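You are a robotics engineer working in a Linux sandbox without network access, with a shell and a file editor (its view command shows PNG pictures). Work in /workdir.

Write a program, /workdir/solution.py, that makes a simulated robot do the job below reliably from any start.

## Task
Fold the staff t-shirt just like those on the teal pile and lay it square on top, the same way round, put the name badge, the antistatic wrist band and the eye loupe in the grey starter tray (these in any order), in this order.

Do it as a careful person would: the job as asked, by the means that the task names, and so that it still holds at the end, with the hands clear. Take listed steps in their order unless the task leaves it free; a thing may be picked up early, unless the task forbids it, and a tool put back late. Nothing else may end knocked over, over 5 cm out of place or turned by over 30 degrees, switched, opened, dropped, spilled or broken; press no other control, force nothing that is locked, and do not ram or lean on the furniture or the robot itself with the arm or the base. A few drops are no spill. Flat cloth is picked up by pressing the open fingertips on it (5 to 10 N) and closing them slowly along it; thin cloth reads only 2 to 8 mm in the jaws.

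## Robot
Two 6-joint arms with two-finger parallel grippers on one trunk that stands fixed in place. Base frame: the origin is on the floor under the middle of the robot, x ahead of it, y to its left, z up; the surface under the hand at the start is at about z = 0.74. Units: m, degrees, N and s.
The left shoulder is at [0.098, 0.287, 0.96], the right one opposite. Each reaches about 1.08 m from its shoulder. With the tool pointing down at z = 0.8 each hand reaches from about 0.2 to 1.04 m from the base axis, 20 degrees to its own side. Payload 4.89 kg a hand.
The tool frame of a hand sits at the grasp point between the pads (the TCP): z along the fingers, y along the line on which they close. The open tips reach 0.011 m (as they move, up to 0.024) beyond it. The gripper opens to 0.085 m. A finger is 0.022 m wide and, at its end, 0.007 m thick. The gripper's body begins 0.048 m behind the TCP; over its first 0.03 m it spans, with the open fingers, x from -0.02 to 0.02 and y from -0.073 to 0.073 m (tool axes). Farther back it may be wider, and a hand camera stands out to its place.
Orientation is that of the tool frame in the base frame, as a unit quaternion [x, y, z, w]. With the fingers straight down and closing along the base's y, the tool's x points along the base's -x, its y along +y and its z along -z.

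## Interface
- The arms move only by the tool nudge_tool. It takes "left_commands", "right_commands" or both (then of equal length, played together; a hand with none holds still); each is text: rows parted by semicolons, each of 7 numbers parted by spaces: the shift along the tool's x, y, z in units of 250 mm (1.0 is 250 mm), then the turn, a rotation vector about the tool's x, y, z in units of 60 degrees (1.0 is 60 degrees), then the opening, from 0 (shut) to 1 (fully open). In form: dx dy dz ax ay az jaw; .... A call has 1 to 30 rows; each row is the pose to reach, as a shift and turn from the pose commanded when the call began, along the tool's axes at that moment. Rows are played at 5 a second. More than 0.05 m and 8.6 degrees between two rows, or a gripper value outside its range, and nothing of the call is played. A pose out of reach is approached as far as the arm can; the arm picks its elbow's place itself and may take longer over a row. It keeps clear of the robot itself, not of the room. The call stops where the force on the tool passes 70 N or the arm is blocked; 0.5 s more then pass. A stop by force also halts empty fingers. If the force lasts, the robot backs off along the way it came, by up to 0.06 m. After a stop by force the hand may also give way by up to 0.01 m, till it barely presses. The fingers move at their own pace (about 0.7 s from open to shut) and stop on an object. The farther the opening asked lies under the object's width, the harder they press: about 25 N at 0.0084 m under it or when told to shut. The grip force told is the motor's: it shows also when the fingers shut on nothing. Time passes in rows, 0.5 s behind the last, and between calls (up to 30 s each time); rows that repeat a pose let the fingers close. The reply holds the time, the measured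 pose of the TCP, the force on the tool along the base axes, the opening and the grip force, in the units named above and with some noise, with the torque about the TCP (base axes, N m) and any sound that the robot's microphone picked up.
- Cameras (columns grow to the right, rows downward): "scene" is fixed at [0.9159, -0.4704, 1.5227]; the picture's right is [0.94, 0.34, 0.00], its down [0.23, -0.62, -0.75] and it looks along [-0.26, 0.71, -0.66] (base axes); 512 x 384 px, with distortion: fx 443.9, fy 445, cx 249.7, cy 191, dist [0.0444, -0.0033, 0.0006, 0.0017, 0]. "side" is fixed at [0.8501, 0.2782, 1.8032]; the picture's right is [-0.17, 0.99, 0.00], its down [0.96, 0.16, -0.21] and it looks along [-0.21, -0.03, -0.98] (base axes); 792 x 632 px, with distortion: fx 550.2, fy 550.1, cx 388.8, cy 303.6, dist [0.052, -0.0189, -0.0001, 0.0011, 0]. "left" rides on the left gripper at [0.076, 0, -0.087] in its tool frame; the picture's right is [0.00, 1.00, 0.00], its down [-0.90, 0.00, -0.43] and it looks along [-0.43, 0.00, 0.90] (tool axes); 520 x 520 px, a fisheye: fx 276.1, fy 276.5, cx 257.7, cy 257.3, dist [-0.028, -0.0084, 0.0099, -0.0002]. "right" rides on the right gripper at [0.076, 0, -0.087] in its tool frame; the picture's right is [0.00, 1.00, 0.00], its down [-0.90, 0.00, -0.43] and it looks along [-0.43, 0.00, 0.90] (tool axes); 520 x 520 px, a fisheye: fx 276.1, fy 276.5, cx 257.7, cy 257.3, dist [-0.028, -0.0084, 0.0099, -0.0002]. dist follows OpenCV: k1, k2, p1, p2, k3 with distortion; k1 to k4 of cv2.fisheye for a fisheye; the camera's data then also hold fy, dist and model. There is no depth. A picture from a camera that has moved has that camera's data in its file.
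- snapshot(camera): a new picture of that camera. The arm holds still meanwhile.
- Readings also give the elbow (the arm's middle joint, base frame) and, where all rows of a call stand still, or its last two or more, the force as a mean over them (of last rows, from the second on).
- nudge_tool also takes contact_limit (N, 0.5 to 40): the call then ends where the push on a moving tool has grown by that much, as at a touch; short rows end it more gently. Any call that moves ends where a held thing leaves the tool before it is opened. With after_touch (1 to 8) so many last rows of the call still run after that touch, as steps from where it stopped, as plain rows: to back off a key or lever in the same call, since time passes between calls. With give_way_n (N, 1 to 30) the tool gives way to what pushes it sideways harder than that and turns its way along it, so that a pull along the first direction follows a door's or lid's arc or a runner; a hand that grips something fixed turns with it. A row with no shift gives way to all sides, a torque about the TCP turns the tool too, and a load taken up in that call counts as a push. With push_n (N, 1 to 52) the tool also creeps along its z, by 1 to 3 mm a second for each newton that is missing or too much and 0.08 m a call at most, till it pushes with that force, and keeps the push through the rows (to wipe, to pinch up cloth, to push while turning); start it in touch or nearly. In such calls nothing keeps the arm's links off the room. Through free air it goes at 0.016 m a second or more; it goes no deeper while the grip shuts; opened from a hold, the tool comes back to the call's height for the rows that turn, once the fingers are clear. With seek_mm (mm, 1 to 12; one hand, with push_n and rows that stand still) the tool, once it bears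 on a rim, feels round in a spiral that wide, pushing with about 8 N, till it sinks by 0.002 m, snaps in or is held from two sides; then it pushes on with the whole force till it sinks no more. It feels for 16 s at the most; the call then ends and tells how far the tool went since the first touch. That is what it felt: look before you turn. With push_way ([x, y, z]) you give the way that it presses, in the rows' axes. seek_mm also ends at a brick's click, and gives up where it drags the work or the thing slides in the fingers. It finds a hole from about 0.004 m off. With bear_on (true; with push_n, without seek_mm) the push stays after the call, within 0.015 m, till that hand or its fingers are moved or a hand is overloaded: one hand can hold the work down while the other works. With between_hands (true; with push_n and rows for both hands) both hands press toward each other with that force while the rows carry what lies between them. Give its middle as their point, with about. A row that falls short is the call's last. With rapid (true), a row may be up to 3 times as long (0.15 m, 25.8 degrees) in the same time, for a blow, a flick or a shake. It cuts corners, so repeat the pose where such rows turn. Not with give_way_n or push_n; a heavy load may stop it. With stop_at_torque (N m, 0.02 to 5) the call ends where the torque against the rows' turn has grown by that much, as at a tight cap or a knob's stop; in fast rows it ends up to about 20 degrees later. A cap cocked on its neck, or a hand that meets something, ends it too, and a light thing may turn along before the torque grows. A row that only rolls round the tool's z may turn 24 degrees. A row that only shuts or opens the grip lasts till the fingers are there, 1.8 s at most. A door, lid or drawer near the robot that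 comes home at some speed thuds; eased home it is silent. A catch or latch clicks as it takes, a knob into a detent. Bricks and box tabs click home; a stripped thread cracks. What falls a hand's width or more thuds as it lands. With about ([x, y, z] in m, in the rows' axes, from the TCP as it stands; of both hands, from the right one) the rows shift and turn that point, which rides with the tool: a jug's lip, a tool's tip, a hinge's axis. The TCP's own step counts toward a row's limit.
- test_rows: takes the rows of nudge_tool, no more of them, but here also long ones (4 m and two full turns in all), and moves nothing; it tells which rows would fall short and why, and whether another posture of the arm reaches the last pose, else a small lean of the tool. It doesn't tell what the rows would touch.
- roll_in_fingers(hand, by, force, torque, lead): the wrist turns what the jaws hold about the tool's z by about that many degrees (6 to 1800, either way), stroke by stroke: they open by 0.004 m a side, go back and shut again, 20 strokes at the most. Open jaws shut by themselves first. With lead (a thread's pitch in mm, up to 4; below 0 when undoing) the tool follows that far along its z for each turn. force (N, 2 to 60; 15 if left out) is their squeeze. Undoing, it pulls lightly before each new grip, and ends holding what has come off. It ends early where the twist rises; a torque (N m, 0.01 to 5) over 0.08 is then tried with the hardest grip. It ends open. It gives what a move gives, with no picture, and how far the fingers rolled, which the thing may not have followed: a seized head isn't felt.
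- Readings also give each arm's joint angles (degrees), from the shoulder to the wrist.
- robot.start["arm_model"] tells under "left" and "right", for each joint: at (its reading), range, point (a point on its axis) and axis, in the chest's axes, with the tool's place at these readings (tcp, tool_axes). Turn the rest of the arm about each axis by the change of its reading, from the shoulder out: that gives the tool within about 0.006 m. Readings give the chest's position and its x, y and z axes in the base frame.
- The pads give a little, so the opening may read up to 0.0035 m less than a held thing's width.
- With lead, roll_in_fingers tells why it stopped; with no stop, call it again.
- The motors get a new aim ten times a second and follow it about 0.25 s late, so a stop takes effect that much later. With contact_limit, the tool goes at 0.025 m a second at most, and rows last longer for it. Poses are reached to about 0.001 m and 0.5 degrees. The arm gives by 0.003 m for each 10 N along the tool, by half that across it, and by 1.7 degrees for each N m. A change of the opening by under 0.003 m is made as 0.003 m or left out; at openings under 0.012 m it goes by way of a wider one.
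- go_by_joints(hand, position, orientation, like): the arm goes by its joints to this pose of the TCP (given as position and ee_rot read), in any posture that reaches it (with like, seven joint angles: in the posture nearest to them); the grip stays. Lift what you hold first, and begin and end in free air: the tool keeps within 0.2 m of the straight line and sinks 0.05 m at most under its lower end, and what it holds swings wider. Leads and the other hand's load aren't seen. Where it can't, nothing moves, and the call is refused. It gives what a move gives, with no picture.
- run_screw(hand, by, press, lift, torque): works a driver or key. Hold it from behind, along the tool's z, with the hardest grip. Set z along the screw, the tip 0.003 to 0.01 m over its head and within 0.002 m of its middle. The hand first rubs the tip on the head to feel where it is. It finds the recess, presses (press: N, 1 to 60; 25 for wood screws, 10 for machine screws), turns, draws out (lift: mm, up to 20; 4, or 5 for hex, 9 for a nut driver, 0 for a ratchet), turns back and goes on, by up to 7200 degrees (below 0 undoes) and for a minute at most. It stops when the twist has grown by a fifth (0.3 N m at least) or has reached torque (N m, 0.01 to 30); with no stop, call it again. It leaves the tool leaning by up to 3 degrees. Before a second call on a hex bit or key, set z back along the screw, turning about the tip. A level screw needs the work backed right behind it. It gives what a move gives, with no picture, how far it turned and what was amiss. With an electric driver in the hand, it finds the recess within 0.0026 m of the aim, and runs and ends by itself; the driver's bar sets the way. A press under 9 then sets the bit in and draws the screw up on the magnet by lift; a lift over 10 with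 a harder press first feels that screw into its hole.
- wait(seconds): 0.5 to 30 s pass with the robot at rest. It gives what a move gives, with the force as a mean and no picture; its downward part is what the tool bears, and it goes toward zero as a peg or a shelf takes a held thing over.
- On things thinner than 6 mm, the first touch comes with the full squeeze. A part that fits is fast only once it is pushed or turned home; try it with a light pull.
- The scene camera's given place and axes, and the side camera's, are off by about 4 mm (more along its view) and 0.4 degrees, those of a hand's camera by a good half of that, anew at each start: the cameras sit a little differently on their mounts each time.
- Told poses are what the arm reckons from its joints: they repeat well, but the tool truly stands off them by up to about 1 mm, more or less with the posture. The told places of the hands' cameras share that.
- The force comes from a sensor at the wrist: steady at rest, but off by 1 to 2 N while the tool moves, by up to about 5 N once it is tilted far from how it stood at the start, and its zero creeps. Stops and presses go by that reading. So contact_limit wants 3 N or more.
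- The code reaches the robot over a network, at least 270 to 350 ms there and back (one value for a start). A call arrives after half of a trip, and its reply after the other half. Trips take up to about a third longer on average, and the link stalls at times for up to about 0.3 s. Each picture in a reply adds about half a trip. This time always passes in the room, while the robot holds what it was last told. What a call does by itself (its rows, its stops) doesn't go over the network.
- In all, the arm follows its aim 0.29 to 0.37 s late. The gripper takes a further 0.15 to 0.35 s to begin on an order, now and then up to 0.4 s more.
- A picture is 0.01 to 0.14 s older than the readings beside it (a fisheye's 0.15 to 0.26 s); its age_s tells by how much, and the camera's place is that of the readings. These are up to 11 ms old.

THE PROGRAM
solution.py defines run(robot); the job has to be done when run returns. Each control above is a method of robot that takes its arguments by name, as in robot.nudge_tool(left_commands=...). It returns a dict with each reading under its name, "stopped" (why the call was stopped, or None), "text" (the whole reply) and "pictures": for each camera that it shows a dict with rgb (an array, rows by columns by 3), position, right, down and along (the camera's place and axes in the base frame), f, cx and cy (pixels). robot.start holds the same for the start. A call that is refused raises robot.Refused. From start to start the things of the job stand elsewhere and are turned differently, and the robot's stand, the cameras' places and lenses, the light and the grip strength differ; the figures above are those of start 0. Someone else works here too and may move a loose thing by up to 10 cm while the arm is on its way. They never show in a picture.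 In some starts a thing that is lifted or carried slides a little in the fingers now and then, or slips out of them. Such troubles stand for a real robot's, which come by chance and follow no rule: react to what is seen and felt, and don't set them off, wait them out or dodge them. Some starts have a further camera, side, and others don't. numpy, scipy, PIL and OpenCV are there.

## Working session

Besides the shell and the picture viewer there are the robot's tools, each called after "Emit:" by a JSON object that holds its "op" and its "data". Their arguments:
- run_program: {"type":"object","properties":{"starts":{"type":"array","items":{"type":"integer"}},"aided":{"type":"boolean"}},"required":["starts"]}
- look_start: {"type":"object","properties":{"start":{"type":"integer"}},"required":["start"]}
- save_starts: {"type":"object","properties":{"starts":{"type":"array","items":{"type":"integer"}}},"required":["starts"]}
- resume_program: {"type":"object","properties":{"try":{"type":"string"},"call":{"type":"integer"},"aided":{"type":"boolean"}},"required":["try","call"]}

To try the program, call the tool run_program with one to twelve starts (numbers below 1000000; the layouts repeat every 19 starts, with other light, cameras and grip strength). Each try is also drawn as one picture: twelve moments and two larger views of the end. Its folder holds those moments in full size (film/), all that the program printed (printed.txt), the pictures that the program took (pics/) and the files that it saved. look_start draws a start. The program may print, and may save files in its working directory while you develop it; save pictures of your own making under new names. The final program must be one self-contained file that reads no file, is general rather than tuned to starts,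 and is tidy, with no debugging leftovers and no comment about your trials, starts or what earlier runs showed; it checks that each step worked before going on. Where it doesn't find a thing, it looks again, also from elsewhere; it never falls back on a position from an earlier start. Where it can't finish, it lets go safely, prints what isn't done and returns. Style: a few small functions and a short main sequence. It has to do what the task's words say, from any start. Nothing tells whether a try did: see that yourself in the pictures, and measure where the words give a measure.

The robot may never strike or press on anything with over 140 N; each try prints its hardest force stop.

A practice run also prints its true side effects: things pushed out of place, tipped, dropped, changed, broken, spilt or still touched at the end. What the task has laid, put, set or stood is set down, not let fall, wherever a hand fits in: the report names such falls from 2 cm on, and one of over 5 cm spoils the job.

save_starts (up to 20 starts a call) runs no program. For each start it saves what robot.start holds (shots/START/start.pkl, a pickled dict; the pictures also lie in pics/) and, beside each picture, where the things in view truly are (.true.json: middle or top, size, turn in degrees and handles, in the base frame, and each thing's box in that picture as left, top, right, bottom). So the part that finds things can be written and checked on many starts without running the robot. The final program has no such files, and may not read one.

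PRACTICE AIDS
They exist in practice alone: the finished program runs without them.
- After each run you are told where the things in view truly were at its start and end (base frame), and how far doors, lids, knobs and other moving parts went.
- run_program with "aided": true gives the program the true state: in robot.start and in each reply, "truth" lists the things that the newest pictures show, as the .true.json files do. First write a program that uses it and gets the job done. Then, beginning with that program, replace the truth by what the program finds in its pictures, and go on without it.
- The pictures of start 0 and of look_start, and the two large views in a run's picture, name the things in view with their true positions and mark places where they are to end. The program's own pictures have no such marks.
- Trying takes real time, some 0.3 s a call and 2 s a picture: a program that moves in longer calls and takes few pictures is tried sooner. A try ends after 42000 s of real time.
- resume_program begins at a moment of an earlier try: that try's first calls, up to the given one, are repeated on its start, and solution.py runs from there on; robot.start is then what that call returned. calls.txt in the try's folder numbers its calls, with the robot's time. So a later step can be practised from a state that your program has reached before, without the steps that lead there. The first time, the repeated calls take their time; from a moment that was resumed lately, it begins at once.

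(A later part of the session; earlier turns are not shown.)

```bash
cd /workdir; cat src/d_shirt.py
```

```text
# ---------------------------------------------------------------- the shirt

INSET = 0.023         # how far inside its sides a folded shirt is pinched
PILE_PLAY = 0.015, 0.03       # how far the pile may stand off its goal, sideways and lengthways


class Bench:
    """The bench's front edge, the pile, and the free lane to the left of the pile in which the shirt is folded."""

    def __init__(self, arms):
        self.front = front_edge(View(arms.look('right', (0.55, -0.18), 0.5, 12), 0))
        self.near = max(self.front + 0.055, 0.38)
        tray, things = survey_things(arms, self.front)
        if not tray:
            raise Trouble('the tray is not to be seen')
        edges = [tray.world(np.multiply(TRAY.mark, (side, -1)) / 2)[1] for side in (-1, 1)]
        self.left = min(0.24, *edges, *[frame.origin[1] - 0.035 for frame in things.values() if frame]) - 0.015
        view = View(survey(arms, (self.front + 0.2, -0.18), 0.52), 0.04)
        middle = view.xy[printed_patch(view)].mean(0)
        height = arms.feel('right', middle)
        self.pile = Pile(arms.look('right', middle + [0.02, 0], 0.36), height)
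        lack = self.pile.home.origin[1] + self.pile.size[0] / 2 + 0.72 - self.left
        self.aside = self.pile.home.origin - [0, np.clip(lack, 0, 0.09)]
        note('bench', self.front, self.left, self.pile.home.origin, self.pile.size, self.pile.height, 'lack', lack)  # DBG

    def shirt_in(self, picture, height=0.004):
        """A view of the lane, the shirt's mask in it, and the mask of where the shirt could not be told."""
        view = View(picture, height)
        eye, xy = picture['position'], view.xy
        at_top = xy + (eye[:2] - xy) * self.pile.height / (eye[2] - TABLE)
        hidden = self.pile.covers(xy, 0.01) | self.pile.covers(at_top, 0.01) | (xy[..., 1] > self.left + 0.014)
        return view, view.cloth(hidden), hidden | ~view.seen


def survey(arms, xy, height=0.46):
    """A picture from the right hand, with the left one out of the way."""
    away = np.array([0.45, 0.3, 1.08])
    arms.go({'left': dict(at=(arms.place('left') + away) / 2)},
            {'left': dict(at=away, yaw=0), 'right': dict(at=above(xy, height), yaw=0, tilt=9, jaw=1)}, {'rows': 2})
    return arms.picture('right')


def slide_pile(arms, pile, goal):
    """Push the pile squarely by its lowest shirt, with the open fingers, until it is seen at the goal."""
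    for _ in range(4):
        off = pile.home.local(goal) - pile.home.local(pile.frame.origin)
        axis = np.argmax(np.abs(off) / PILE_PLAY)
        if abs(off[axis]) < PILE_PLAY[axis]:
            return
        way = np.sign(off[axis]) * pile.home.axes[axis]
        start, end = (pile.frame.origin + way * (shift - pile.size[axis] / 2) for shift in (-0.04, abs(off[axis]) - 0.007))
        rot = reaching('right', above(start, -0.005), wrap(heading(way) - 45, 180) + 45, 18, heading(way))
        arms.go({'right': dict(at=above(start, 0.14), rot=rot, jaw=1)},
                {'right': dict(at=above(start, -0.005), rot=rot), 'step': 0.025},
                {'right': dict(at=above(end, -0.005), rot=rot), 'step': 0.015})
        arms.go(*[{'right': dict(at=above(end - way * 0.025, height), rot=rot)} for height in (-0.002, 0.14)])
        there = pile.frame.origin + way * abs(off[axis])
        pile.follow(arms.look('right', there + [0.02, 0], 0.36), there)
        log('slid', pile.frame.origin - goal, round(pile.frame.down, 1))  # DBG
    raise Trouble('the pile does not slide')


def hang(arms, bench, hand, y):
    """Lift the shirt in one hand until it hangs clear of the bench; returns the x at which it hangs."""
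    x = min(bench.front + 0.25, 0.74)
    rest = {'left': dict(at=[0.45, 0.3, 1.08]), 'right': dict(at=[0.5, -0.45, 1.08])}
    arms.go({**rest, hand: dict(at=[x - 0.02, arms.place(hand)[1] / 2 - 0.04, 1.1], yaw=-30 * SIDE[hand])},
            {hand: dict(at=[x, y, 1.53], tilt=72)}, {'rows': 3})
    arms.check(hand)
    return x


def trail(arms, bench):
    """Hang the shirt from the right hand and draw it out over the bench; returns the spot that hung lowest."""
    x = hang(arms, bench, 'right', 0.03)
    if V['drop']:  # DBG
        V['drop'] -= 1; arms.go({'right': dict(jaw=0.5), 'rows': 6}); arms.check('right')  # DBG
    arms.go({'right': dict(at=[x, -0.42, 1.12], yaw=10, tilt=21), 'left': dict(at=[x - 0.02, 0.08, 1.02], yaw=0, jaw=1)})
    arms.check('right')
    view, cloth, _ = bench.shirt_in(arms.picture('left'))
    spot = tip_of(view, cloth, (x, 9))
    show('trail', view, cloth, points=[spot[0]])  # DBG
    if spot[0][1] > -0.16:
        return spot
    arms.go({'right': dict(at=[x, -0.44, 0.8])})
    arms.let_go('right')
    return tip_of(*bench.shirt_in(survey(arms, (x, -0.2)))[:2], (x, 9))


def stretch(arms, most):
    """Move the right hand away from the left until the cloth between them is taut; returns their distance."""
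    left = arms.place('left')
    arms.go({'right': dict(at=left + most * unit(arms.place('right') - left), rot=arms.rot('right'))}, contact_limit=3.5)
    arms.check('left', 'right')
    return np.linalg.norm(arms.place('right') - left)


def lay_diagonal(arms, bench):
    """Spread the shirt between the hands and lay it down, the left hand holding on; returns its Frame if face up."""
    x, y = np.clip(bench.front + 0.48, 0.77, 0.99), min(0.2, bench.left + 0.02)
    span = min(0.67, np.linalg.norm(arms.place('left') - arms.place('right')) + 0.06)
    arms.go({'left': dict(at=arms.place('left') + [0, 0, 0.25])},
            {'left': dict(at=[x, y, 1.23], yaw=-70, tilt=45), 'right': dict(at=[x, y - span, 1.23], yaw=40, tilt=45)})
    span = stretch(arms, 0.74)
    arms.go({'left': dict(at=[x, y, 1.14], tilt=45), 'right': dict(at=[x, y - span, 1.14], tilt=45)},
            {'left': dict(at=[x - 0.39, y, 0.79]), 'right': dict(at=[x - 0.39, y - span + 0.01, 0.81])})
    arms.let_go('right')
    view, cloth, blind = bench.shirt_in(arms.look('right', (x - 0.17, y - 0.45), 0.42, 6))
    top = [*mirrored([NECK, COLLAR, SHOULDER]), (0, 0.02), NECK, *SLEEVE]
    shirt, miss = match_outline(view, cloth, blind, top, Frame((x - 0.09, y - 0.61), 136), 0.12, 24)
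    if cloth.sum() * view.cell ** 2 < 0.05:
        raise Trouble('the shirt has slid off the bench')
    log('diagonal', miss, len(view.lettering(cloth)[0]))  # DBG
    show('diagonal', view, cloth, [shirt.world(top)], [shirt.world((0.14, 0.058))])  # DBG
    return shirt if miss < 0.008 and len(view.lettering(cloth)[0]) > 60 else None


def first_hold(arms, bench):
    """Where to pick the shirt up: by a cuff if a sleeve lies open, else by what sticks out most."""
    view, cloth, blind = bench.shirt_in(survey(arms, (bench.near + 0.15, -0.15), 0.52), 0.01)
    x, y = np.moveaxis(view.xy, -1, 0)
    spot = cuff_of(view, cloth, blind) or lobe(view, cloth, (x > bench.front + 0.02) & (y < bench.left))
    show('heap', view, cloth, points=[spot[0]])  # DBG
    return spot


def take_by_side(arms, bench):
    """From any heap, end with the left hand on a corner of the hem and the right on the shoulder above it.

    A shirt held by a cuff hangs lowest by the opposite corner of the hem.
    """
    spot, across = first_hold(arms, bench)
    for _ in range(8):
        arms.pinch(right=(above(spot, 0.008), across))
        spot, across = trail(arms, bench)
        if not arms.holds('right'):
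            continue
        arms.yaw['left'] = -60
        arms.pinch(left=(above(spot, 0.004), across))
        shirt = lay_diagonal(arms, bench)
        if shirt:
            arms.yaw['right'] = 90
            arms.pinch(right=(above(shirt.world((0.14, 0.058)), 0.004), shirt.down + 90))
            return
        arms.go({'left': dict(at=above(arms.place('left'), 0.015))})
        arms.let_go('left')
        spot, across = first_hold(arms, bench)
    raise Trouble('the shirt does not open out')


def lay_flat(arms, bench):
    """Lay the shirt on its face along the lane, with the held side and its sleeve folded onto the back."""
    near, hem, x = bench.near, bench.left - 0.005, min(bench.near + 0.5, 1.03)
    arms.go({'left': dict(at=[x - 0.3, hem, 1.1], yaw=-90), 'right': dict(at=[x - 0.15, hem - 0.55, 1.05], yaw=90)},
            {'left': dict(at=[x - 0.1, hem, 1.33], tilt=60), 'right': dict(at=[x - 0.1, hem - 0.58, 1.26], tilt=60)})
    y = hem - np.sqrt((stretch(arms, 0.66) - 0.025) ** 2 - 0.07 ** 2)

    def both(x, z, tilt, step=0.044):
        return {'left': dict(at=[x, hem, z + 0.07], tilt=tilt), 'right': dict(at=[x, y, z], tilt=tilt), 'step': step}
    arms.go(both(x, 1.25, 75), {'rows': 3}, both(x - 0.02, 1.2, 75), both(near + 0.22, 0.98, 45, 0.035),
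            both(near, 0.755, 30, 0.03),
            {'left': dict(at=[near + 0.088, hem + V['taut'] - 0.008, 0.755]), 'step': 0.02,
             'right': dict(at=[near, y - 0.6 * V['taut'], 0.755], tilt=30)})
    arms.check('left', 'right')
    arms.let_go('left', comb=(0.035, 0))
    if V['relay']:
        view, cloth, _ = bench.shirt_in(arms.picture('left'))
        spot, _ = tip_of(view, cloth, (near - 0.08, hem + 0.08))
        show('corner', view, cloth, points=[spot])  # DBG
        arms.pinch(left=(above(spot, 0.008), 0))
        ends = {'left': spot[1] + 0.004, 'right': y - 0.004}
        arms.go(*[{hand: dict(at=[near + ahead, ends[hand], z], tilt=30) for hand in SIDE} | {'step': 0.03}
                  for ahead, z in ((0.12, 0.91), (0.12, 0.91), (0.07, 0.81), (0, 0.755))])
        arms.check('left', 'right')
        arms.let_go('left', 'right')
    else:
        arms.let_go('right')


def fold_over(arms, goals, height, comb, lean=0):
    """Carry pinched cloth up over its crease and down to the goals, the left hand leaning as asked; leave it there."""
    up, down = {'step': 0.033}, {'step': 0.03}
    for hand, goal in goals.items():
        start, tilt = arms.place(hand)[:2], lean * (hand == 'left')
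        up[hand] = dict(at=above((start + goal) / 2, 0.44 * np.linalg.norm(goal - start)), tilt=tilt)
        down[hand] = dict(at=above(goal, height), tilt=tilt)
    arms.go(up, down)
    arms.check(*goals)
    arms.let_go(*goals, opening=0.5, comb=comb)


def fold_side(arms, bench):
    """Fold the flat shirt's far side and sleeve onto its back; returns a Frame at the middle of the strip."""
    view, cloth, blind = bench.shirt_in(survey(arms, (bench.near + 0.19, bench.left - 0.42)))
    side = [*SLEEVE, HEM, (-0.05, HEM[1])]
    shirt, miss = match_outline(view, cloth, blind, side, Frame((bench.near + 0.14, bench.left - 0.69), 90), 0.07, 12)
    show('flat', view, cloth, [shirt.world(side)])  # DBG
    width, span = bench.pile.size[0] - 0.01, (0.08, 0.62)
    crease = edge(shirt, view.xy[cloth], 0, -1, span)
    log('flat', miss, round(shirt.down), 'crease', crease)  # DBG
    if miss > 0.009 or len(view.lettering(cloth)[0]) > 60 or np.abs(crease + width / 2).max() > 0.05:
        raise Trouble('the shirt does not lie flat on its face')
    ends = shirt.world(np.transpose([crease + width / 2, span]))
    strip = Frame(ends.mean(0), heading(ends[1] - ends[0]))
    cuff, across = tip_of(view, cloth, shirt.world(np.add(CUFF_TOP, (0.08, -0.015))))
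    corner, _ = tip_of(view, cloth, shirt.world(V['seam']))
    arms.yaw.update(left=-90, right=0)
    arms.pinch(left=(above(corner, 0.004), strip.down + 90), right=(above(cuff, 0.004), across))
    goals = {hand: strip.world(strip.local(spot) * (-1, 1) + (width + slack, 0))
             for hand, spot, slack in (('left', corner, V['hem_b']), ('right', cuff, 0.055))}
    fold_over(arms, goals, 0.018, -0.04 * strip.axes[0])
    return strip


class Folded:
    """A folded shirt as it is seen: a Frame at its middle, its widths at both ends, its length and its flaws."""

    def __init__(self, view, cloth, guess):
        self.points, self.frame = view.xy[cloth], guess
        for _ in range(3):
            top, bottom = np.percentile(self.frame.local(self.points)[:, 1], (0.15, 99))
            span = top + 0.07, bottom - 0.03
            low, high = (edge(self.frame, self.points, 0, sign, span) for sign in (-1, 1))
            end = edge(self.frame, self.points, 1, 1, (low[1] + 0.03, high[1] - 0.03))
            slant = np.degrees(np.diff(low + high)[0] / np.diff(span)[0] / 2)
            self.frame = Frame(self.frame.world((np.mean([low, high]), (top + end.mean()) / 2)), self.frame.down - slant)
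        self.widths, self.length, self.skew = high - low, end.mean() - top, end[1] - end[0]
        self.sticking = (np.abs(self.frame.local(self.points)) - (self.widths.mean() / 2, self.length / 2)).max()
        self.letters = np.vstack(view.lettering(cloth))

    def sides(self, v):
        """Where the left hand and the right pinch it at this level."""
        return np.array([edge(self.frame, self.points, 0, sign, (v - 0.02, v + 0.02)).mean() - sign * INSET
                         for sign in (-1, 1)])

    def corners(self, inside):
        """The spots for both hands, this far inside the end that is away from the collar."""
        us = self.sides(self.length / 2 - 0.04)
        return dict(zip(SIDE, np.transpose([us, edge(self.frame, self.points, 1, 1, us) - inside])))


def look_at(arms, bench, guess, tag):
    view, cloth, _ = bench.shirt_in(survey(arms, (guess.origin[0] + 0.03, guess.origin[1]), 0.42), 0.01)
    show(tag, view, cloth)  # DBG
    folded = Folded(view, cloth, guess)
    log(tag, round(folded.frame.down), 'w', folded.widths, 'l', folded.length, 'skew', folded.skew, 'out', folded.sticking)  # DBG
    return folded


def take_by_corners(arms, folded, spots, height, opening, turns, lean=0):
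    """Pinch a folded shirt at two spots, closing at these angles to its length."""
    arms.yaw.update(left=0, right=0)
    arms.pinch(opening, 0.003, lean, **{hand: (above(folded.frame.world(spots[hand]), height), folded.frame.down + turn)
                                        for hand, turn in zip(SIDE, turns)})


def fold_hem(arms, bench, strip):
    """Fold the strip's hem up to its shoulders; returns a Frame at about the middle of what that makes.

    Lifting the hem first draws the shoulders a hand's width nearer, into the left hand's reach.
    """
    spots, top = strip.corners(0.014), -strip.length / 2
    take_by_corners(arms, strip, spots, 0.007, 0.5, (180, 180))
    arms.go({hand: dict(at=arms.place(hand) + [0, 0, 0.215], rot=arms.rot(hand)) for hand in SIDE} | {'step': 0.03})
    shift = strip.sides(top + 0.1).mean() - np.mean([u for u, _ in spots.values()])
    goals = {hand: strip.frame.world((u + shift - 0.003 * SIDE[hand], top + V['goal'])) for hand, (u, _) in spots.items()}
    fold_over(arms, goals, 0.025, -V['hem_comb'] * strip.frame.axes[1], 21)
    return Frame(strip.frame.world((0, top + 0.26)), strip.frame.down)


def draw_aside(arms, bench, folded):
    """Draw the folded shirt by its fold to the lane's left end, to make room for the pile; returns its new Frame."""
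    spots = folded.corners(0.018)
    take_by_corners(arms, folded, spots, 0.012, 0.5, (180, 180))
    goal = Frame((folded.frame.origin[0], bench.left - 0.01 - folded.length / 2), 90)
    arms.go(*[{hand: dict(at=above(frame.world(spots[hand] + (0, shift)), height)) for hand in SIDE} | {'step': 0.03}
              for frame, shift, height in ((folded.frame, 0.02, 0.04), (goal, -0.045, 0.035), (goal, -0.02, 0.02))])
    arms.check('left', 'right')
    arms.let_go('left', 'right', opening=0.5, comb=(0, 0.025))
    return goal


def pile_place(bench, folded):
    """Where the pile is beside the folded shirt, with its far corners in the left hand's reach."""
    y = folded.frame.origin[1] - (folded.length + bench.pile.size[0]) / 2 - 0.04
    x, home = np.sqrt(0.95 ** 2 - (0.3 - y) ** 2) - 0.06, bench.pile.home.origin[0]
    return np.array([np.clip(x, home - 0.09, home), y])


def swing_of(arms, bar, height, width):
    """How far the fold of the hanging shirt is to one side of the bar that the hands make."""
    view = View(arms.picture('left'), height)
    local = bar.local(view.xy[view.patches()])
    below = local[np.abs(local[:, 1]) < 0.06, 0]
    show('hanging', view, view.patches(), [bar.world([(-0.15, 0), (0.15, 0)])])  # DBG
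    log('hanging', below.min() + width / 2, 'lying', int(((local[:, 1] < -0.09) & (local[:, 1] > -0.18) & (local[:, 0] < 0)).sum()))  # DBG
    if not len(below):
        raise Trouble('the shirt does not hang from the hands')
    return np.clip(below.min() + width / 2, -0.03, 0.03)


def lay_on_pile(arms, pile, folded):
    """Hang the folded shirt by its shoulders and the hem on them, turn it, and lay it face up along the pile."""
    depth = np.clip(2 * folded.length - 0.628, 0.075, 0.135)      # from the collar to just past the hem
    gap = min(V['gap'], depth - 0.017)
    v, drop = depth - gap / 2 - folded.length / 2, folded.length - depth + 0.012
    us = folded.sides(v + 0.02)
    take_by_corners(arms, folded, {hand: (u, v) for hand, u in zip(SIDE, us)}, 0.014, gap / 0.085, (0, 0), 8)
    yaws, turn, high = dict(arms.yaw), wrap(pile.frame.down - 180 - folded.frame.down), pile.height + drop + 0.06
    lifted, start = folded.frame.world((0, v + 0.17)), pile.frame.world((0, pile.size[1] / 2 + 0.012))
    lead = 0    # how much further from the fold than the right hand the left one holds

    def pose(middle, share, height, laid=0, step=0.03):
        bar = Frame(middle, folded.frame.down + turn * share)
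        return {hand: dict(at=above(bar.world((u, laid * SIDE[hand] * lead / 2)), height + (1 - laid) * SIDE[hand] * lead / 2),
                           yaw=yaws[hand] + turn * share, tilt=15 * (hand == 'left'))
                for hand, u in zip(SIDE, us - us.mean())} | {'step': step}

    def over_pile(ahead, height):
        return pose(pile.frame.world((0, pile.size[1] / 2 - ahead)), 1, pile.height + height, max(0, ahead / drop), 0.022)
    arms.go(pose(folded.frame.world((us.mean(), v + 0.09)), 0, 0.17), pose(lifted, 0, high), {'rows': 6})
    arms.check('left', 'right')
    lead = swing_of(arms, Frame(lifted, folded.frame.down), high - drop, folded.widths[1]) * (us[1] - us[0]) / drop
    arms.go(pose(lifted, 0, high), {'rows': 5}); swing_of(arms, Frame(lifted, folded.frame.down), high - drop, folded.widths[1])  # DBG
    arms.go(*[pose(lifted + (start - lifted) * t, t, high) for t in np.linspace(0, 1, 4)], {'rows': 5})
    arms.check('left', 'right')
    arms.go(over_pile(-0.012, drop + 0.01), over_pile(0.07, drop - 0.05), over_pile(0.75 * drop, 0.25 * drop + 0.035),
            over_pile(drop, 0.026))
    arms.check('left', 'right')
    arms.let_go('left', 'right', opening=0.6, comb=(0.01 - depth) * pile.frame.axes[1])


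def report(arms, pile):  # DBG
    view = View(survey(arms, pile.frame.origin + [0.02, 0], 0.38), pile.height + 0.008)  # DBG
    box, cloth = np.array([[1, 1], [1, -1], [-1, -1], [-1, 1], [1, 1]]) / 2, view.cloth()  # DBG
    show('laid', view, cloth, [pile.frame.world(box * pile.size)])  # DBG
    local, white = pile.frame.local(view.xy[cloth]), pile.frame.local(view.lettering(cloth)[1])  # DBG
    log('laid over', -local.min(0) - pile.size / 2, local.max(0) - pile.size / 2, 'print', *([white.mean(0), round(np.degrees(np.polyfit(*white.T, 1)[0]))] if len(white) > 50 else []))  # DBG


def fold_onto_pile(arms, bench):
    slide_pile(arms, bench.pile, bench.aside)
    take_by_side(arms, bench)
    lay_flat(arms, bench)
    strip = look_at(arms, bench, fold_side(arms, bench), 'strip')
    folded = look_at(arms, bench, fold_hem(arms, bench, strip), 'double')
    folded = look_at(arms, bench, draw_aside(arms, bench, folded), 'aside')
    place, home = pile_place(bench, folded), bench.pile.home.origin
    for goal in (home[0], place[1]), place:
        slide_pile(arms, bench.pile, goal)
    lay_on_pile(arms, bench.pile, folded)
    report(arms, bench.pile)  # DBG
    for goal in (home[0], place[1]), home:
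        slide_pile(arms, bench.pile, goal)


def clear_lane(arms, bench):
    """After a mishap, put the shirt down in the lane, off the pile, and free the hands."""
    pile = bench.pile
    holder = next((hand for hand in ('right', 'left') if arms.holds(hand)), None)
    arms.let_go(*[hand for hand in SIDE if hand != holder])
    if not holder:
        return
    y = bench.left - 0.15
    x = hang(arms, bench, holder, y)
    arms.go({holder: dict(at=[x, y - 0.05, TABLE + 0.12])})
    arms.let_go(holder)
```

```bash
cd /workdir; cat src/c_see.py; cat src/x6.py; cat src/dbg.py
```

```text
# ---------------------------------------------------------------- seeing

def project(picture, points):
    """Pixels of base-frame points in a hand camera's fisheye picture."""
    d = points - picture['position']
    x, y, z = d @ picture['right'], d @ picture['down'], d @ picture['along']
    r = np.hypot(x, y) + 1e-9
    t = np.arctan2(r, z)
    scale = t * np.polyval([*picture['dist'][::-1], 1], t * t) / r
    return picture['cx'] + picture['f'] * x * scale, picture['cy'] + picture['fy'] * y * scale


class View:
    """A picture laid on a level plane: rows run along x and columns along y."""

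    def __init__(self, picture, height=0.004, low=(0.1, -1.0), high=(1.35, 0.62), cell=CELL):
        self.picture, self.low, self.cell = picture, np.array(low), cell
        self.xy = np.stack(np.meshgrid(*[np.arange(a, b, cell) for a, b in zip(low, high)], indexing='ij'), -1)
        u, v = project(picture, np.dstack([self.xy, np.full(self.xy.shape[:2], TABLE + height)]))
        rgb = cv2.GaussianBlur(picture['rgb'].astype(np.float32), (0, 0), 0.6)
        self.rgb = cv2.remap(rgb, u.astype(np.float32), v.astype(np.float32), cv2.INTER_LINEAR) + 2
        du, dv = (u - picture['cx']) / picture['f'], (v - picture['cy']) / picture['fy']
        self.seen = (np.hypot(du, dv) < 1.02) & (u > 2) & (u < rgb.shape[1] - 3) & (v > 2) \
            & ((dv < 0.1) | (dv < 0.45) & (np.abs(du) < 0.3))
        self.tone = self.rgb / bench_colour(picture)

    def index(self, xy):
        return np.moveaxis((np.asarray(xy) - self.low) / self.cell, -1, 0)

    def sample(self, image, xy):
        return ndimage.map_coordinates(image.astype(np.float32), self.index(xy), order=1, mode='nearest')

    def teal(self):
        red, green, blue = np.moveaxis(self.tone, -1, 0)
        return self.seen & (blue > 1.3 * red) & (blue > 1.04 * green) & (blue < 1.6 * green) & (green > 1.12 * red)

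    def patches(self, without=False):
        """All teal patches, with their print and their folds' shadows filled in."""
        mask = ndimage.binary_fill_holes(morph(self.teal() & ~np.asarray(without), cv2.MORPH_CLOSE, 2))
        return morph(mask, cv2.MORPH_OPEN, 2)

    def cloth(self, without=False):
        return largest(self.patches(without))

    def lettering(self, cloth):
        """Points of the white and of the yellow line of the print."""
        red, _, blue = np.moveaxis(self.tone, -1, 0)
        inside = morph(cloth, cv2.MORPH_ERODE, 5)
        bright = inside & (red > 1.9 * np.median(red[cloth]))
        return self.xy[bright & (blue > 0.95 * red)], self.xy[bright & (blue < 0.75 * red)]


def bench_colour(picture):
    """The colour of the bright, unclipped, cream parts of a picture: its white balance and exposure."""
    rgb = cv2.blur(picture['rgb'], (5, 5))[::4, ::4].reshape(-1, 3).astype(float) + 2
    red, green, blue = rgb.T
    cream = (rgb.max(1) < 252) & (red > 0.85 * green) & (red < 1.22 * green) & (blue < 0.97 * green) & (green > 60)
    if cream.sum() < 50:
        return np.array([200.0, 190.0, 160.0])
    return np.median(rgb[cream & (green >= np.median(green[cream]))], axis=0)


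def morph(mask, operation, radius):
    disc = cv2.getStructuringElement(cv2.MORPH_ELLIPSE, (2 * radius + 1,) * 2)
    return cv2.morphologyEx(mask.astype(np.uint8), operation, disc) > 0


def largest(mask):
    labels, count = ndimage.label(mask)
    return labels == 1 + np.argmax(np.bincount(labels.ravel())[1:]) if count else mask


def depth_inside(view, mask):
    """Signed distance to a mask's outline, positive inside."""
    return (ndimage.distance_transform_edt(mask) - ndimage.distance_transform_edt(~mask) - (mask - 0.5)) * view.cell


class Frame:
    """Where a shirt lies: the point between its collar's tips, and the heading from there to its hem."""

    def __init__(self, origin, down):
        self.origin, self.down = np.array(origin, float), down
        self.axes = np.array([ray(down - 90), ray(down)])

    def world(self, uv):
        return self.origin + np.asarray(uv) @ self.axes

    def local(self, xy):
        return (np.asarray(xy) - self.origin) @ self.axes.T


def mirrored(corners):
    return [(-u, v) for u, v in corners[::-1]]


def match_outline(view, cloth, blind, corners, guess, shift, turn, unseen=0.008):
    """Fit a stretch of the shirt's outline to the cloth's; returns its Frame and the mean miss."""
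    points, depths = [], []
    for a, b in zip(np.array(corners[:-1]), np.array(corners[1:])):
        inward = unit([a[1] - b[1], b[0] - a[0]])
        for t in np.linspace(0, 1, int(np.linalg.norm(b - a) / 0.012) + 3)[1:-1]:
            points += [a + (b - a) * t + inward * depth for depth in (-0.008, 0.008)]
            depths += [-0.008, 0.008]
    middle = np.mean(points, axis=0)
    points, depth = np.array(points) - middle, np.where(blind, np.nan, depth_inside(view, cloth))
    centre, down, step = guess.world(middle), guess.down, 0.012
    while step > 0.0005:
        grid = np.arange(-shift, shift + 1e-6, step)
        centres = centre + np.stack(np.meshgrid(grid, grid), -1).reshape(-1, 1, 2)
        trials = []
        for angle in down + np.arange(-turn, turn + 1e-6, step * 250):
            rows, columns = np.rint(view.index(centres + Frame((0, 0), angle).world(points))).astype(int)
            found = depth[rows.clip(0, depth.shape[0] - 1), columns.clip(0, depth.shape[1] - 1)]
            miss = np.nan_to_num(np.minimum(np.abs(found - depths), 0.02), nan=unseen).mean(1)
            trials.append((miss.min(), angle, *centres[miss.argmin(), 0]))
        miss, down, *centre = min(trials)
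        shift, turn, step = step, step * 250, step / 3
    return Frame(centre - Frame((0, 0), down).world(middle), down), miss


def front_edge(view):
    """The x at which the bench top begins."""
    red, green, _ = np.moveaxis(view.tone, -1, 0)
    top = view.seen & (green > 0.6) & (red < 1.15 * green) | view.teal()
    share = (top - 0.5 * view.seen)[:, np.abs(view.xy[0, :, 1]) < 0.4].sum(1)
    return view.xy[np.convolve(share, [1] * 12 + [-1] * 12, 'same').argmax(), 0, 0]


def lobe(view, cloth, allowed):
    """A spot just inside the cloth's most protruding part, and the heading across that part."""
    bulk = depth_inside(view, cloth) > 0.7 * depth_inside(view, cloth).max()
    out = ndimage.distance_transform_edt(~bulk) * cloth * allowed
    if not out.any():
        raise Trouble('the shirt is not to be seen')
    return tip_of(view, cloth, view.xy[np.unravel_index(out.argmax(), out.shape)])


def cuff_of(view, cloth, blind):
    """The tip of a sleeve that lies open, if there is one."""
    if cloth.sum() * view.cell ** 2 < 0.1:
        return None
    guess = Frame(view.xy[cloth].mean(0), 0)
    fitted = [(*match_outline(view, cloth, blind, corners, guess, 0.42, 180, 0.02), side)
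              for corners, side in ((SLEEVE, 1), (mirrored(SLEEVE), -1))]
    shirt, miss, side = min(fitted, key=lambda fit: fit[1])
    note('sleeve', miss); cuff_of.miss = miss, shirt.world(SLEEVE if side > 0 else mirrored(SLEEVE))  # DBG
    return tip_of(view, cloth, shirt.world((side * (CUFF_TOP[0] + 0.03), CUFF_TOP[1]))) if miss < 0.0085 else None


def tip_of(view, cloth, toward):
    """A spot just inside the end of the cloth that is nearest to a place, and the heading across that end."""
    points = view.xy[cloth]
    if not len(points):
        raise Trouble('the shirt is not to be seen')
    end = points[np.linalg.norm(points - toward, axis=1).argmin()]
    inward = unit(points[np.linalg.norm(points - end, axis=1) < 0.05].mean(0) - end)
    return end + 0.018 * inward, heading(inward) + 90


def printed_patch(view):
    """The teal patch that shows the most print."""
    labels, _ = ndimage.label(view.patches())
    patches = [labels == i for i in np.nonzero(np.bincount(labels.ravel()) * view.cell ** 2 > 0.03)[0] if i]
    if not any(all(map(len, view.lettering(patch))) for patch in patches):
        raise Trouble('the pile is not to be seen')
    return max(patches, key=lambda patch: len(view.lettering(patch)[0]))


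def edge(frame, points, axis, sign, span):
    """Where cloth ends along one axis of a frame (the top end if sign is 1), at both ends of a span of the other."""
    local, stations = frame.local(points), np.linspace(*span, 15)
    ends = [(s, sign * np.max(sign * local[close, axis]))
            for s in stations if (close := np.abs(local[:, 1 - axis] - s) < 0.004).any()]
    if len(ends) < 8:
        raise Trouble('an edge of the shirt is not where it should be')
    slope, offset, *_ = stats.theilslopes(*np.transpose(ends)[::-1], method='joint')
    return offset + slope * np.array(span)


class Pile:
    """The pile's top: its height, its size and a Frame at its middle that points from collar to fold."""

    def __init__(self, picture, height):
        view = View(picture, height - 0.005)
        mask = printed_patch(view)
        white, yellow = (points.mean(0) for points in view.lettering(mask))
        centre, _, angle = cv2.minAreaRect(view.xy[mask].astype(np.float32))
        self.frame = Frame(centre, angle + 90 * round((heading(yellow - white) - angle) / 90))
        self.height, self.size = height, np.ptp(self.frame.local(view.xy[mask]), axis=0)
        self.follow(picture, centre)
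        self.home = self.frame

    def follow(self, picture, guess):
        """Find the pile again near a place, by its sides and its fold."""
        view = View(picture, self.height - 0.005)
        outline = np.array([(1, -0.7), (1, 1), (-1, 1), (-1, -0.7)]) * self.size / 2
        self.frame, miss = match_outline(view, view.patches(), ~view.seen, outline, Frame(guess, self.frame.down), 0.12, 15)
        note('pile', miss)  # DBG

    def covers(self, xy, margin):
        return (np.abs(self.frame.local(xy)) < self.size / 2 + margin).all(-1)


import os
START = int(os.getcwd().split('start')[-1]) if 'start' in os.getcwd() else 0
V = dict(drop=0, hem_b=0.0, goal=0.167, hem_comb=0.06, taut=0.014, relay=0, gap=0.08, seam=(0.295, 0.752))
if START % 2: V.update(taut=0, relay=1)
if START // 2 % 2: V.update(gap=0.06)
if START // 4 % 3 == 0: V.update(seam=(0.33, 0.56), hem_b=0.01)


def run(robot):
    arms = Arms(robot)
    try:
        bench = Bench(arms)
        for attempt in range(2):
            try:
                fold_onto_pile(arms, bench)
                break
            except Trouble as trouble:
                print('TROUBLE', trouble)
                if arms.state['time_s'] > 70:
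                    break
                clear_lane(arms, bench)
    except Exception as e:
        import traceback
        print('FAILED', repr(e)[:200], [f.lineno for f in traceback.extract_tb(e.__traceback__)])
# DBG-BEGIN
QUIET = False
T0 = time.time()
COUNT = [0]
CALLS = [0]
def log(*a):
    if not QUIET:
        print(*[np.round(x, 3).tolist() if isinstance(x, (np.ndarray, float, np.floating)) else x for x in a], flush=True)
def note(*a):
    if not QUIET:
        open('trace.txt', 'a').write('# ' + ' '.join(str(np.round(np.asarray(x, float), 3).tolist() if isinstance(x, (np.ndarray, float, np.floating)) else x) for x in a) + '\n')
def trace(arms, options):
    s = arms.state
    line = '   t=%.1f/%.0f ' % (s['time_s'], time.time() - T0) + ' '.join('%s%s f%s w%.1f' % (h[0], np.round(s[h + '_position'], 3).tolist(), s[h + '_ft_force'], s[h + '_grip_width'] * 1000) for h in SIDE) + ' %s %s' % (options or '', (s['stopped'] or '')[:120])
    for t in s.get('truth') or []:
        if 'neck' in t:
            line += '\n        own %s neck %s open %s top %s' % (t['own_corners'], t['neck'], t['lies_open'], t['top_z'])
    if not QUIET:
        open('trace.txt', 'a').write(line + '\n')
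def show(tag, view, mask=None, lines=(), points=()):
    im = np.clip(view.rgb - 2, 0, 255).astype(np.uint8)[..., ::-1].copy()
    im[~view.seen] //= 2
    if mask is not None:
        im[mask & ~ndimage.binary_erosion(mask)] = (0, 255, 255)
    px = lambda xy: np.rint(np.moveaxis(view.index(xy), 0, -1)[..., ::-1]).astype(np.int32)
    for line in lines:
        cv2.polylines(im, [px(np.array(line))], False, (0, 0, 255), 1)
    for p in points:
        cv2.circle(im, tuple(int(v) for v in px(np.array(p[:2]))), 3, (255, 0, 255), -1)
    COUNT[0] += 1
    cv2.imwrite('v%02d_%s.png' % (COUNT[0], tag), im[::-1, ::-1])
OUTLINE = [(0, 0.02), NECK, COLLAR, SHOULDER, CUFF_TOP, CUFF_LOW, ARMPIT, HEM]
OUTLINE = OUTLINE + [(-u, v) for u, v in OUTLINE[::-1]]
# DBG-END
```

```bash
cd /workdir; cat dev/m1.py; cat dev/ed.py; cat dev/build.py; cat src/e_things.py
```

```text
"""Dry run of the shirt's motions with made-up sightings; with --rec writes src/x8.py, which has the robot test the paths."""
import sys,os; sys.path.insert(0,'/workdir'); import solution as S, numpy as np, cam, inspect
from mock import Mock,X0
from t4 import truths,N
os.makedirs('/tmp/mock',exist_ok=True); os.chdir('/tmp/mock'); S.QUIET=True; S.show=lambda *a,**k:None; S.report=lambda a,p:S.survey(a,p.frame.origin+[0.02,0],0.38)
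S.log=lambda *a:print('    ',*[np.round(x,3) if not isinstance(x,str) else x for x in a]) if a[0] in('x',) else None
PY={1:-.619,2:-.596,10:-.617,13:-.618,15:-.605,16:-.627,17:-.564,18:-.534}
sp=S.slide_pile; play=S.Arms.play; REC=[]
def rec(a,paths,**o):
    who=[f.function for f in inspect.stack()[1:6] if f.function not in('go','rec','slide','<lambda>')][:2]
    n=len(next(iter(paths.values()))); idx=np.unique(np.linspace(0,n-1,min(n,12)).astype(int))
    if who[0]!='press':
        out={}
        for h in S.SIDE:
            P=[(a.place(h),a.rot(h))]+[paths[h][i][:2] if h in paths else (a.place(h),a.rot(h)) for i in idx]
            out[h]=[np.round([*(p-r.apply([0,0,S.TIP])),*r.as_quat()],3).tolist() for p,r in P]
        REC.append((k,'/'.join(who),out))
    return play(a,paths,**o)
S.Arms.play=rec
for k in [int(a) for a in sys.argv[1:] if a[0]!='-']:
    k%=19; m=Mock(k,'--rec' in sys.argv); x0=m.x0; T=truths(k); own=T['teal staff t-shirt']['own_corners']; st={}
    S.front_edge=lambda v:x0
    S.find=lambda p,n,*a,**kw:S.Frame((T[N[n]].get('centre') or T[N[n]]['top'])[:2],T[N[n]]['yaw']%180)
    S.lobe=lambda v,c,a:(np.array(own[2][:2]),145)
    S.cuff_of=lambda *a:None
    def tip(v,c,t):
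        if t[1]==9: return np.array([min(x0+0.25,0.74),0.03]),10
        f=st['flat']; return (f.world((0.338,0.192)),f.down) if f.local(t)[1]<0.4 else (f.world((0.222,0.68)),f.down+45)
    S.tip_of=lambda v,c,t:(np.array([t[0]+0.12,t[1]-0.09]),0) if t[0]<max(x0+0.055,0.38) and t[1]!=9 else tip(v,c,t)
    S.swing_of=lambda *a:0.02
    def mo(v,c,b,p,g,s,t): st['n']=st.get('n',0)+1; st['flat']=g; return g,0
    S.match_outline=mo
    S.View.cloth=lambda s,w=None:np.ones(s.seen.shape,bool); S.log=S.log
    S.View.lettering=lambda s,c:[np.zeros((100*(st['n']%2),2))]*2
    S.printed_patch=lambda v:np.linalg.norm(v.xy-[x0+.23,-.63],axis=-1)<.1
    def init(s,*p): s.height=0.039; s.frame=S.Frame((x0+.226,PY.get(k,-.634)),181); s.size=np.array([.283,.353]); s.home=s.frame
    S.Pile.__init__=init
    def slide(a,p,g): st['goal']=g; sp(a,p,g)
    S.slide_pile=slide
    def locate(s,v,w): s.frame=S.Frame(w,181)
    S.Pile.follow=locate
    S.edge=lambda f,p,ax,sg,span:np.array([1,1])*sg*(0.143 if p is not None else float(os.environ.get('HALF',0.126)) if ax==0 else st['len']/2)
    def fo(s,v,c,g):
        st['len']=0.36 if 'len' in st else 0.692
        s.frame=g; s.points=None; s.widths=np.array([.27,.27]); s.length=st['len']; s.skew=s.sticking=0
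    S.Folded.__init__=fo
    S.V.update(eval(os.environ.get('VAR','{}')))
    print('== start',k,x0); S.run(m); print('time',round(m.t),'calls',m.n)
if '--rec' in sys.argv:
    open('/workdir/src/x8.py','w').write('REC = '+repr(REC)+'''
import re, os
def run(robot):
    s = robot.start
    part = 0
    for k, who, out in REC:
        c = {}
        for h, P in out.items():
            back = Rotation.from_quat(s[h + '_ee_rot']).inv()
            c[h + '_commands'] = '; '.join(' '.join('%.4f' % v for v in [*back.apply(np.array(p[:3]) - s[h + '_position']) / 0.25, *(back * Rotation.from_quat(p[3:])).as_rotvec(degrees=True) / 60, 0.5]) for p in P)
        try:
            t = robot.test_rows(**c)['text']
        except robot.Refused as e:
            t = 'REFUSED short ' + str(e)
        open('trace.txt', 'a').write(repr((k, who, t, out['left'][-1][:3], out['right'][-1][:3])) + '\\n')
''')
    print(len(REC))
def sub(path, old, new):
    s=open(path).read(); assert s.count(old)==1,(path,old,s.count(old)); open(path,'w').write(s.replace(old,new))
def between(path, a, b, new):
    s=open(path).read(); i=s.index(a); j=s.index(b,i+1) if b else len(s); open(path,'w').write(s[:i]+new+s[j:])
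c='/workdir/src/c_see.py'; d='/workdir/src/d_shirt.py'; b='/workdir/src/b_arm.py'; x='/workdir/src/x6.py'; m='/workdir/dev/m1.py'
import sys,re
def build(parts,final=False,out='/workdir/solution.py'):
    s=''.join(open('/workdir/src/'+p+'.py').read() for p in parts)
    if final:
        s=re.sub(r'# DBG-BEGIN.*?# DBG-END\n\n\n','',s,flags=re.S)
        s=''.join(l for l in s.splitlines(True) if not l.rstrip().endswith('# DBG'))
    open(out,'w').write(s.rstrip()+'\n')
if __name__=='__main__':
    a=sys.argv[1:]; final='--final' in a; a=[x for x in a if x!='--final']; build(['a_head','dbg']+a,final)
# ---------------------------------------------------------------- the small things

class Thing(NamedTuple):
    width: float      # between the jaws
    height: float
    mark: tuple       # size of the part by which it is recognised
    contrast: float   # how much that part stands out at least
    slot: tuple = ()  # its place in the tray


TRAY = Thing(0.13, 0.03, (0.138, 0.198), 0.45)
THINGS = {'name badge': Thing(0.024, 0.016, (0.024, 0.07), 0.63, (-0.029, -0.048)),
          'wrist band': Thing(0.056, 0.019, (0.056, 0.056), 0.3, (0.014, 0.012)),
          'eye loupe': Thing(0.037, 0.034, (0.024, 0.024), 0.5, (-0.016, 0.065))}
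CARRY = 0.04          # how high above its place in the tray a small thing is carried


def likeness(view, name, in_tray):
    """How much each spot looks like this thing's mark."""
    red, green, blue = np.moveaxis(view.tone, -1, 0)
    if name == 'wrist band':
        return np.clip((blue / green - 1.2) / 0.5, 0, 1)
    if name == 'eye loupe':
        return np.clip((blue / red - 1.17) / 0.08, 0, 1) * np.clip(green / 0.15 - 2, 0, 1) * (blue > green)
    if in_tray:
        return 2 * np.log(ndimage.grey_closing(green, 7))
    coolness = np.where((green < 1.12 * red) & (green > 0.3), blue / red, 1)
    if name == 'name badge':
        coolness /= cv2.medianBlur(np.clip(150 * coolness, 1, 255).astype(np.uint8), 71) / 150
    return np.clip((coolness - 1.02) / 0.08, 0, 1)


def stencil(name, angle, cell):
    """Weights that compare a thing's mark, turned by an angle, with what lies around it."""
    size = np.array(THINGS.get(name, TRAY).mark)
    half = int((np.hypot(*size) / 2 + 0.012) / cell)
    grid = np.stack(np.mgrid[-half:half + 1, -half:half + 1], -1) * cell
    out = (np.abs(Frame((0, 0), angle).local(grid)) - size / 2).max(-1)
    if size[0] == size[1]:
        out = np.linalg.norm(grid, axis=-1) - size[0] / 2
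    if name == 'wrist band':
        out = np.maximum(out, -0.006 - out)
    inside, around = out <= 0, (out > 0) & (out < 0.01)
    return inside / inside.sum() - around / around.sum()


def find(picture, name, centre, reach, tray=None, in_tray=False):
    """The Frame of a thing within reach of a place, outside a tray or in it; None if it is not there."""
    thing, cell = THINGS.get(name, TRAY), 0.001 if name in THINGS else CELL
    view = View(picture, thing.height, np.subtract(centre, reach + 0.11), np.add(centre, reach + 0.11), cell)
    score = likeness(view, name, in_tray).astype(np.float32) * view.seen
    allowed = (np.abs(view.xy - centre) < reach).all(-1)
    if tray:
        out = (np.abs(tray.local(view.xy)) - np.array(TRAY.mark) / 2).max(-1)
        allowed &= out < -0.01 if in_tray else out > 0.008
    trials = []
    for angle in range(0, 180, 2) if thing.mark[0] < thing.mark[1] else [90]:
        contrast = cv2.GaussianBlur(cv2.filter2D(score, -1, stencil(name, angle, cell)), (0, 0), 1) * allowed
        trials.append((contrast.max(), angle, *view.xy.reshape(-1, 2)[contrast.argmax()]))
    contrast, angle, *middle = max(trials)
    find.contrast, find.frame = contrast, Frame(middle, angle)  # DBG
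    note(name, in_tray, contrast, np.array(middle), angle)  # DBG
    return Frame(middle, angle) if contrast > thing.contrast else None


def survey_things(arms, front):
    """The tray, and each thing that is not in it with its Frame, or None if it is not seen from anywhere."""
    for x, y, height in (0.27, 0.26, 0.3), (0.16, 0.2, 0.24), (0.36, 0.2, 0.24):
        picture = arms.look('left', (front + x, y), height)
        tray, outside = find(picture, 'tray', (front + 0.3, 0.29), 0.24), dict.fromkeys(THINGS)
        for name in THINGS if tray else ():
            outside[name] = find(picture, name, (front + 0.27, 0.29), 0.25, tray)
            if not outside[name] and find(picture, name, tray.origin, 0.11, tray, in_tray=True):
                del outside[name]
        if not outside or any(outside.values()):
            break
    return tray, outside


def holding(thing, xy, floor, yaw, tilt, lean):
    """The pose of a hand that has a thing between its pads, with the fingertips just clear of the floor."""
    rot = tool(yaw, tilt, yaw) * Rotation.from_euler('x', lean, degrees=True)
    across, closing, along = rot.as_matrix().T
    low = 0.002 + 0.011 * abs(across[2]) + (thing.width / 2 + 0.012) * abs(closing[2])
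    return above(xy, floor + thing.height / 2) + along * (low - thing.height / 2) / along[2], rot


def plan_carry(name, lying, tray, turn):
    """The least leaning pair of poses in which the left hand can take a thing and set it in the tray."""
    thing = THINGS[name]
    yaws = [lying.down - 180, lying.down] if thing.mark[0] < thing.mark[1] else [turn - 90]
    choices = [(abs(tilt) + 3 * abs(lean) + abs(yaw + 90) / 10, yaw, tilt, lean)
               for yaw in yaws for tilt in range(-54, 1, 3) for lean in range(-21, 22, 3)]
    for _, yaw, tilt, lean in sorted(choices):
        take = holding(thing, lying.origin, 0, yaw, tilt, lean)
        put = holding(thing, tray.world(thing.slot), 0.004, tray.down - 180, tilt, lean)
        if all(fits('left', p + [0, 0, lift], rot) for p, rot in (take, put) for lift in (0, 0.1)):
            return take, put
    raise Trouble(f'the {name} is out of reach')


def approach(arms, name, lying, tray, turn):
    """Hover over a thing until it is seen to lie where the hand is about to take it; returns the two poses."""
    for _ in range(3):
        (p, rot), _ = plan_carry(name, lying, tray, turn)
        arms.go({'left': dict(at=p - rot.apply([0, 0, 0.02]) + [0, 0, 0.1], rot=rot, jaw=1)}, {'rows': 2})
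        was, lying = lying, find(arms.picture('left'), name, lying.origin, 0.12, tray)
        if not lying:
            break
        if np.linalg.norm(lying.origin - was.origin) < 0.02:
            return plan_carry(name, lying, tray, turn)
    raise Trouble(f'the {name} is no longer where it was')


def set_down(arms, p, rot):
    """Carry the held thing over a pose and lower it until it touches; returns how far above the pose that was."""
    arms.go({'left': dict(at=[*arms.place('left')[:2], p[2] + CARRY], rot=arms.rot('left')), 'step': 0.02},
            {'left': dict(at=p + [0, 0, CARRY], rot=rot), 'step': 0.025}, {'rows': 2})
    arms.go({'left': dict(at=p - [0, 0, 0.004], rot=rot), 'step': 0.004}, contact_limit=3.5)
    return arms.place('left')[2] - p[2]


def put_in_tray(arms, name, lying, tray, turn):
    width = THINGS[name].width
    take, put = approach(arms, name, lying, tray, turn)
    arms.go({'left': dict(at=take[0] + [0, 0, 0.04], rot=take[1], jaw=min(1, (width + 0.026) / 0.085)), 'rows': 4})
    if arms.go({'left': dict(at=take[0], rot=take[1]), 'step': 0.005}, contact_limit=6):
        raise Trouble(f'something is in the way of the fingers at the {name}')
    arms.go({'left': dict(jaw=(width - 0.012) / 0.085), 'rows': 4})
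    if abs(arms.width('left') - width) > 0.008:
        raise Trouble(f'the {name} is not in the jaws')
    if set_down(arms, *put) > 0.02:
        set_down(arms, *take)
        raise Trouble(f'something is in the way of the {name} in the tray')
    arms.let_go('left', opening=(width + 0.012) / 0.085)


def fill_tray(arms, front):
    """Put the small things in the tray; returns the names of those that are not seen in it in the end."""
    tries = dict.fromkeys(THINGS, 0)
    while True:
        tray, outside = survey_things(arms, front)
        name = min((name for name in outside if outside[name] and tries[name] < 5), key=tries.get, default=None)
        if not name:
            return list(outside)
        try:
            put_in_tray(arms, name, outside[name], tray, (0, 0, 40, -40, 75)[tries[name]])
        except Trouble as trouble:
            print(f'{name}: {trouble}')
            arms.let_go('left', opening=min(1, max(arms.width('left'), THINGS[name].width) / 0.085 + 0.15))
        tries[name] += 1
```

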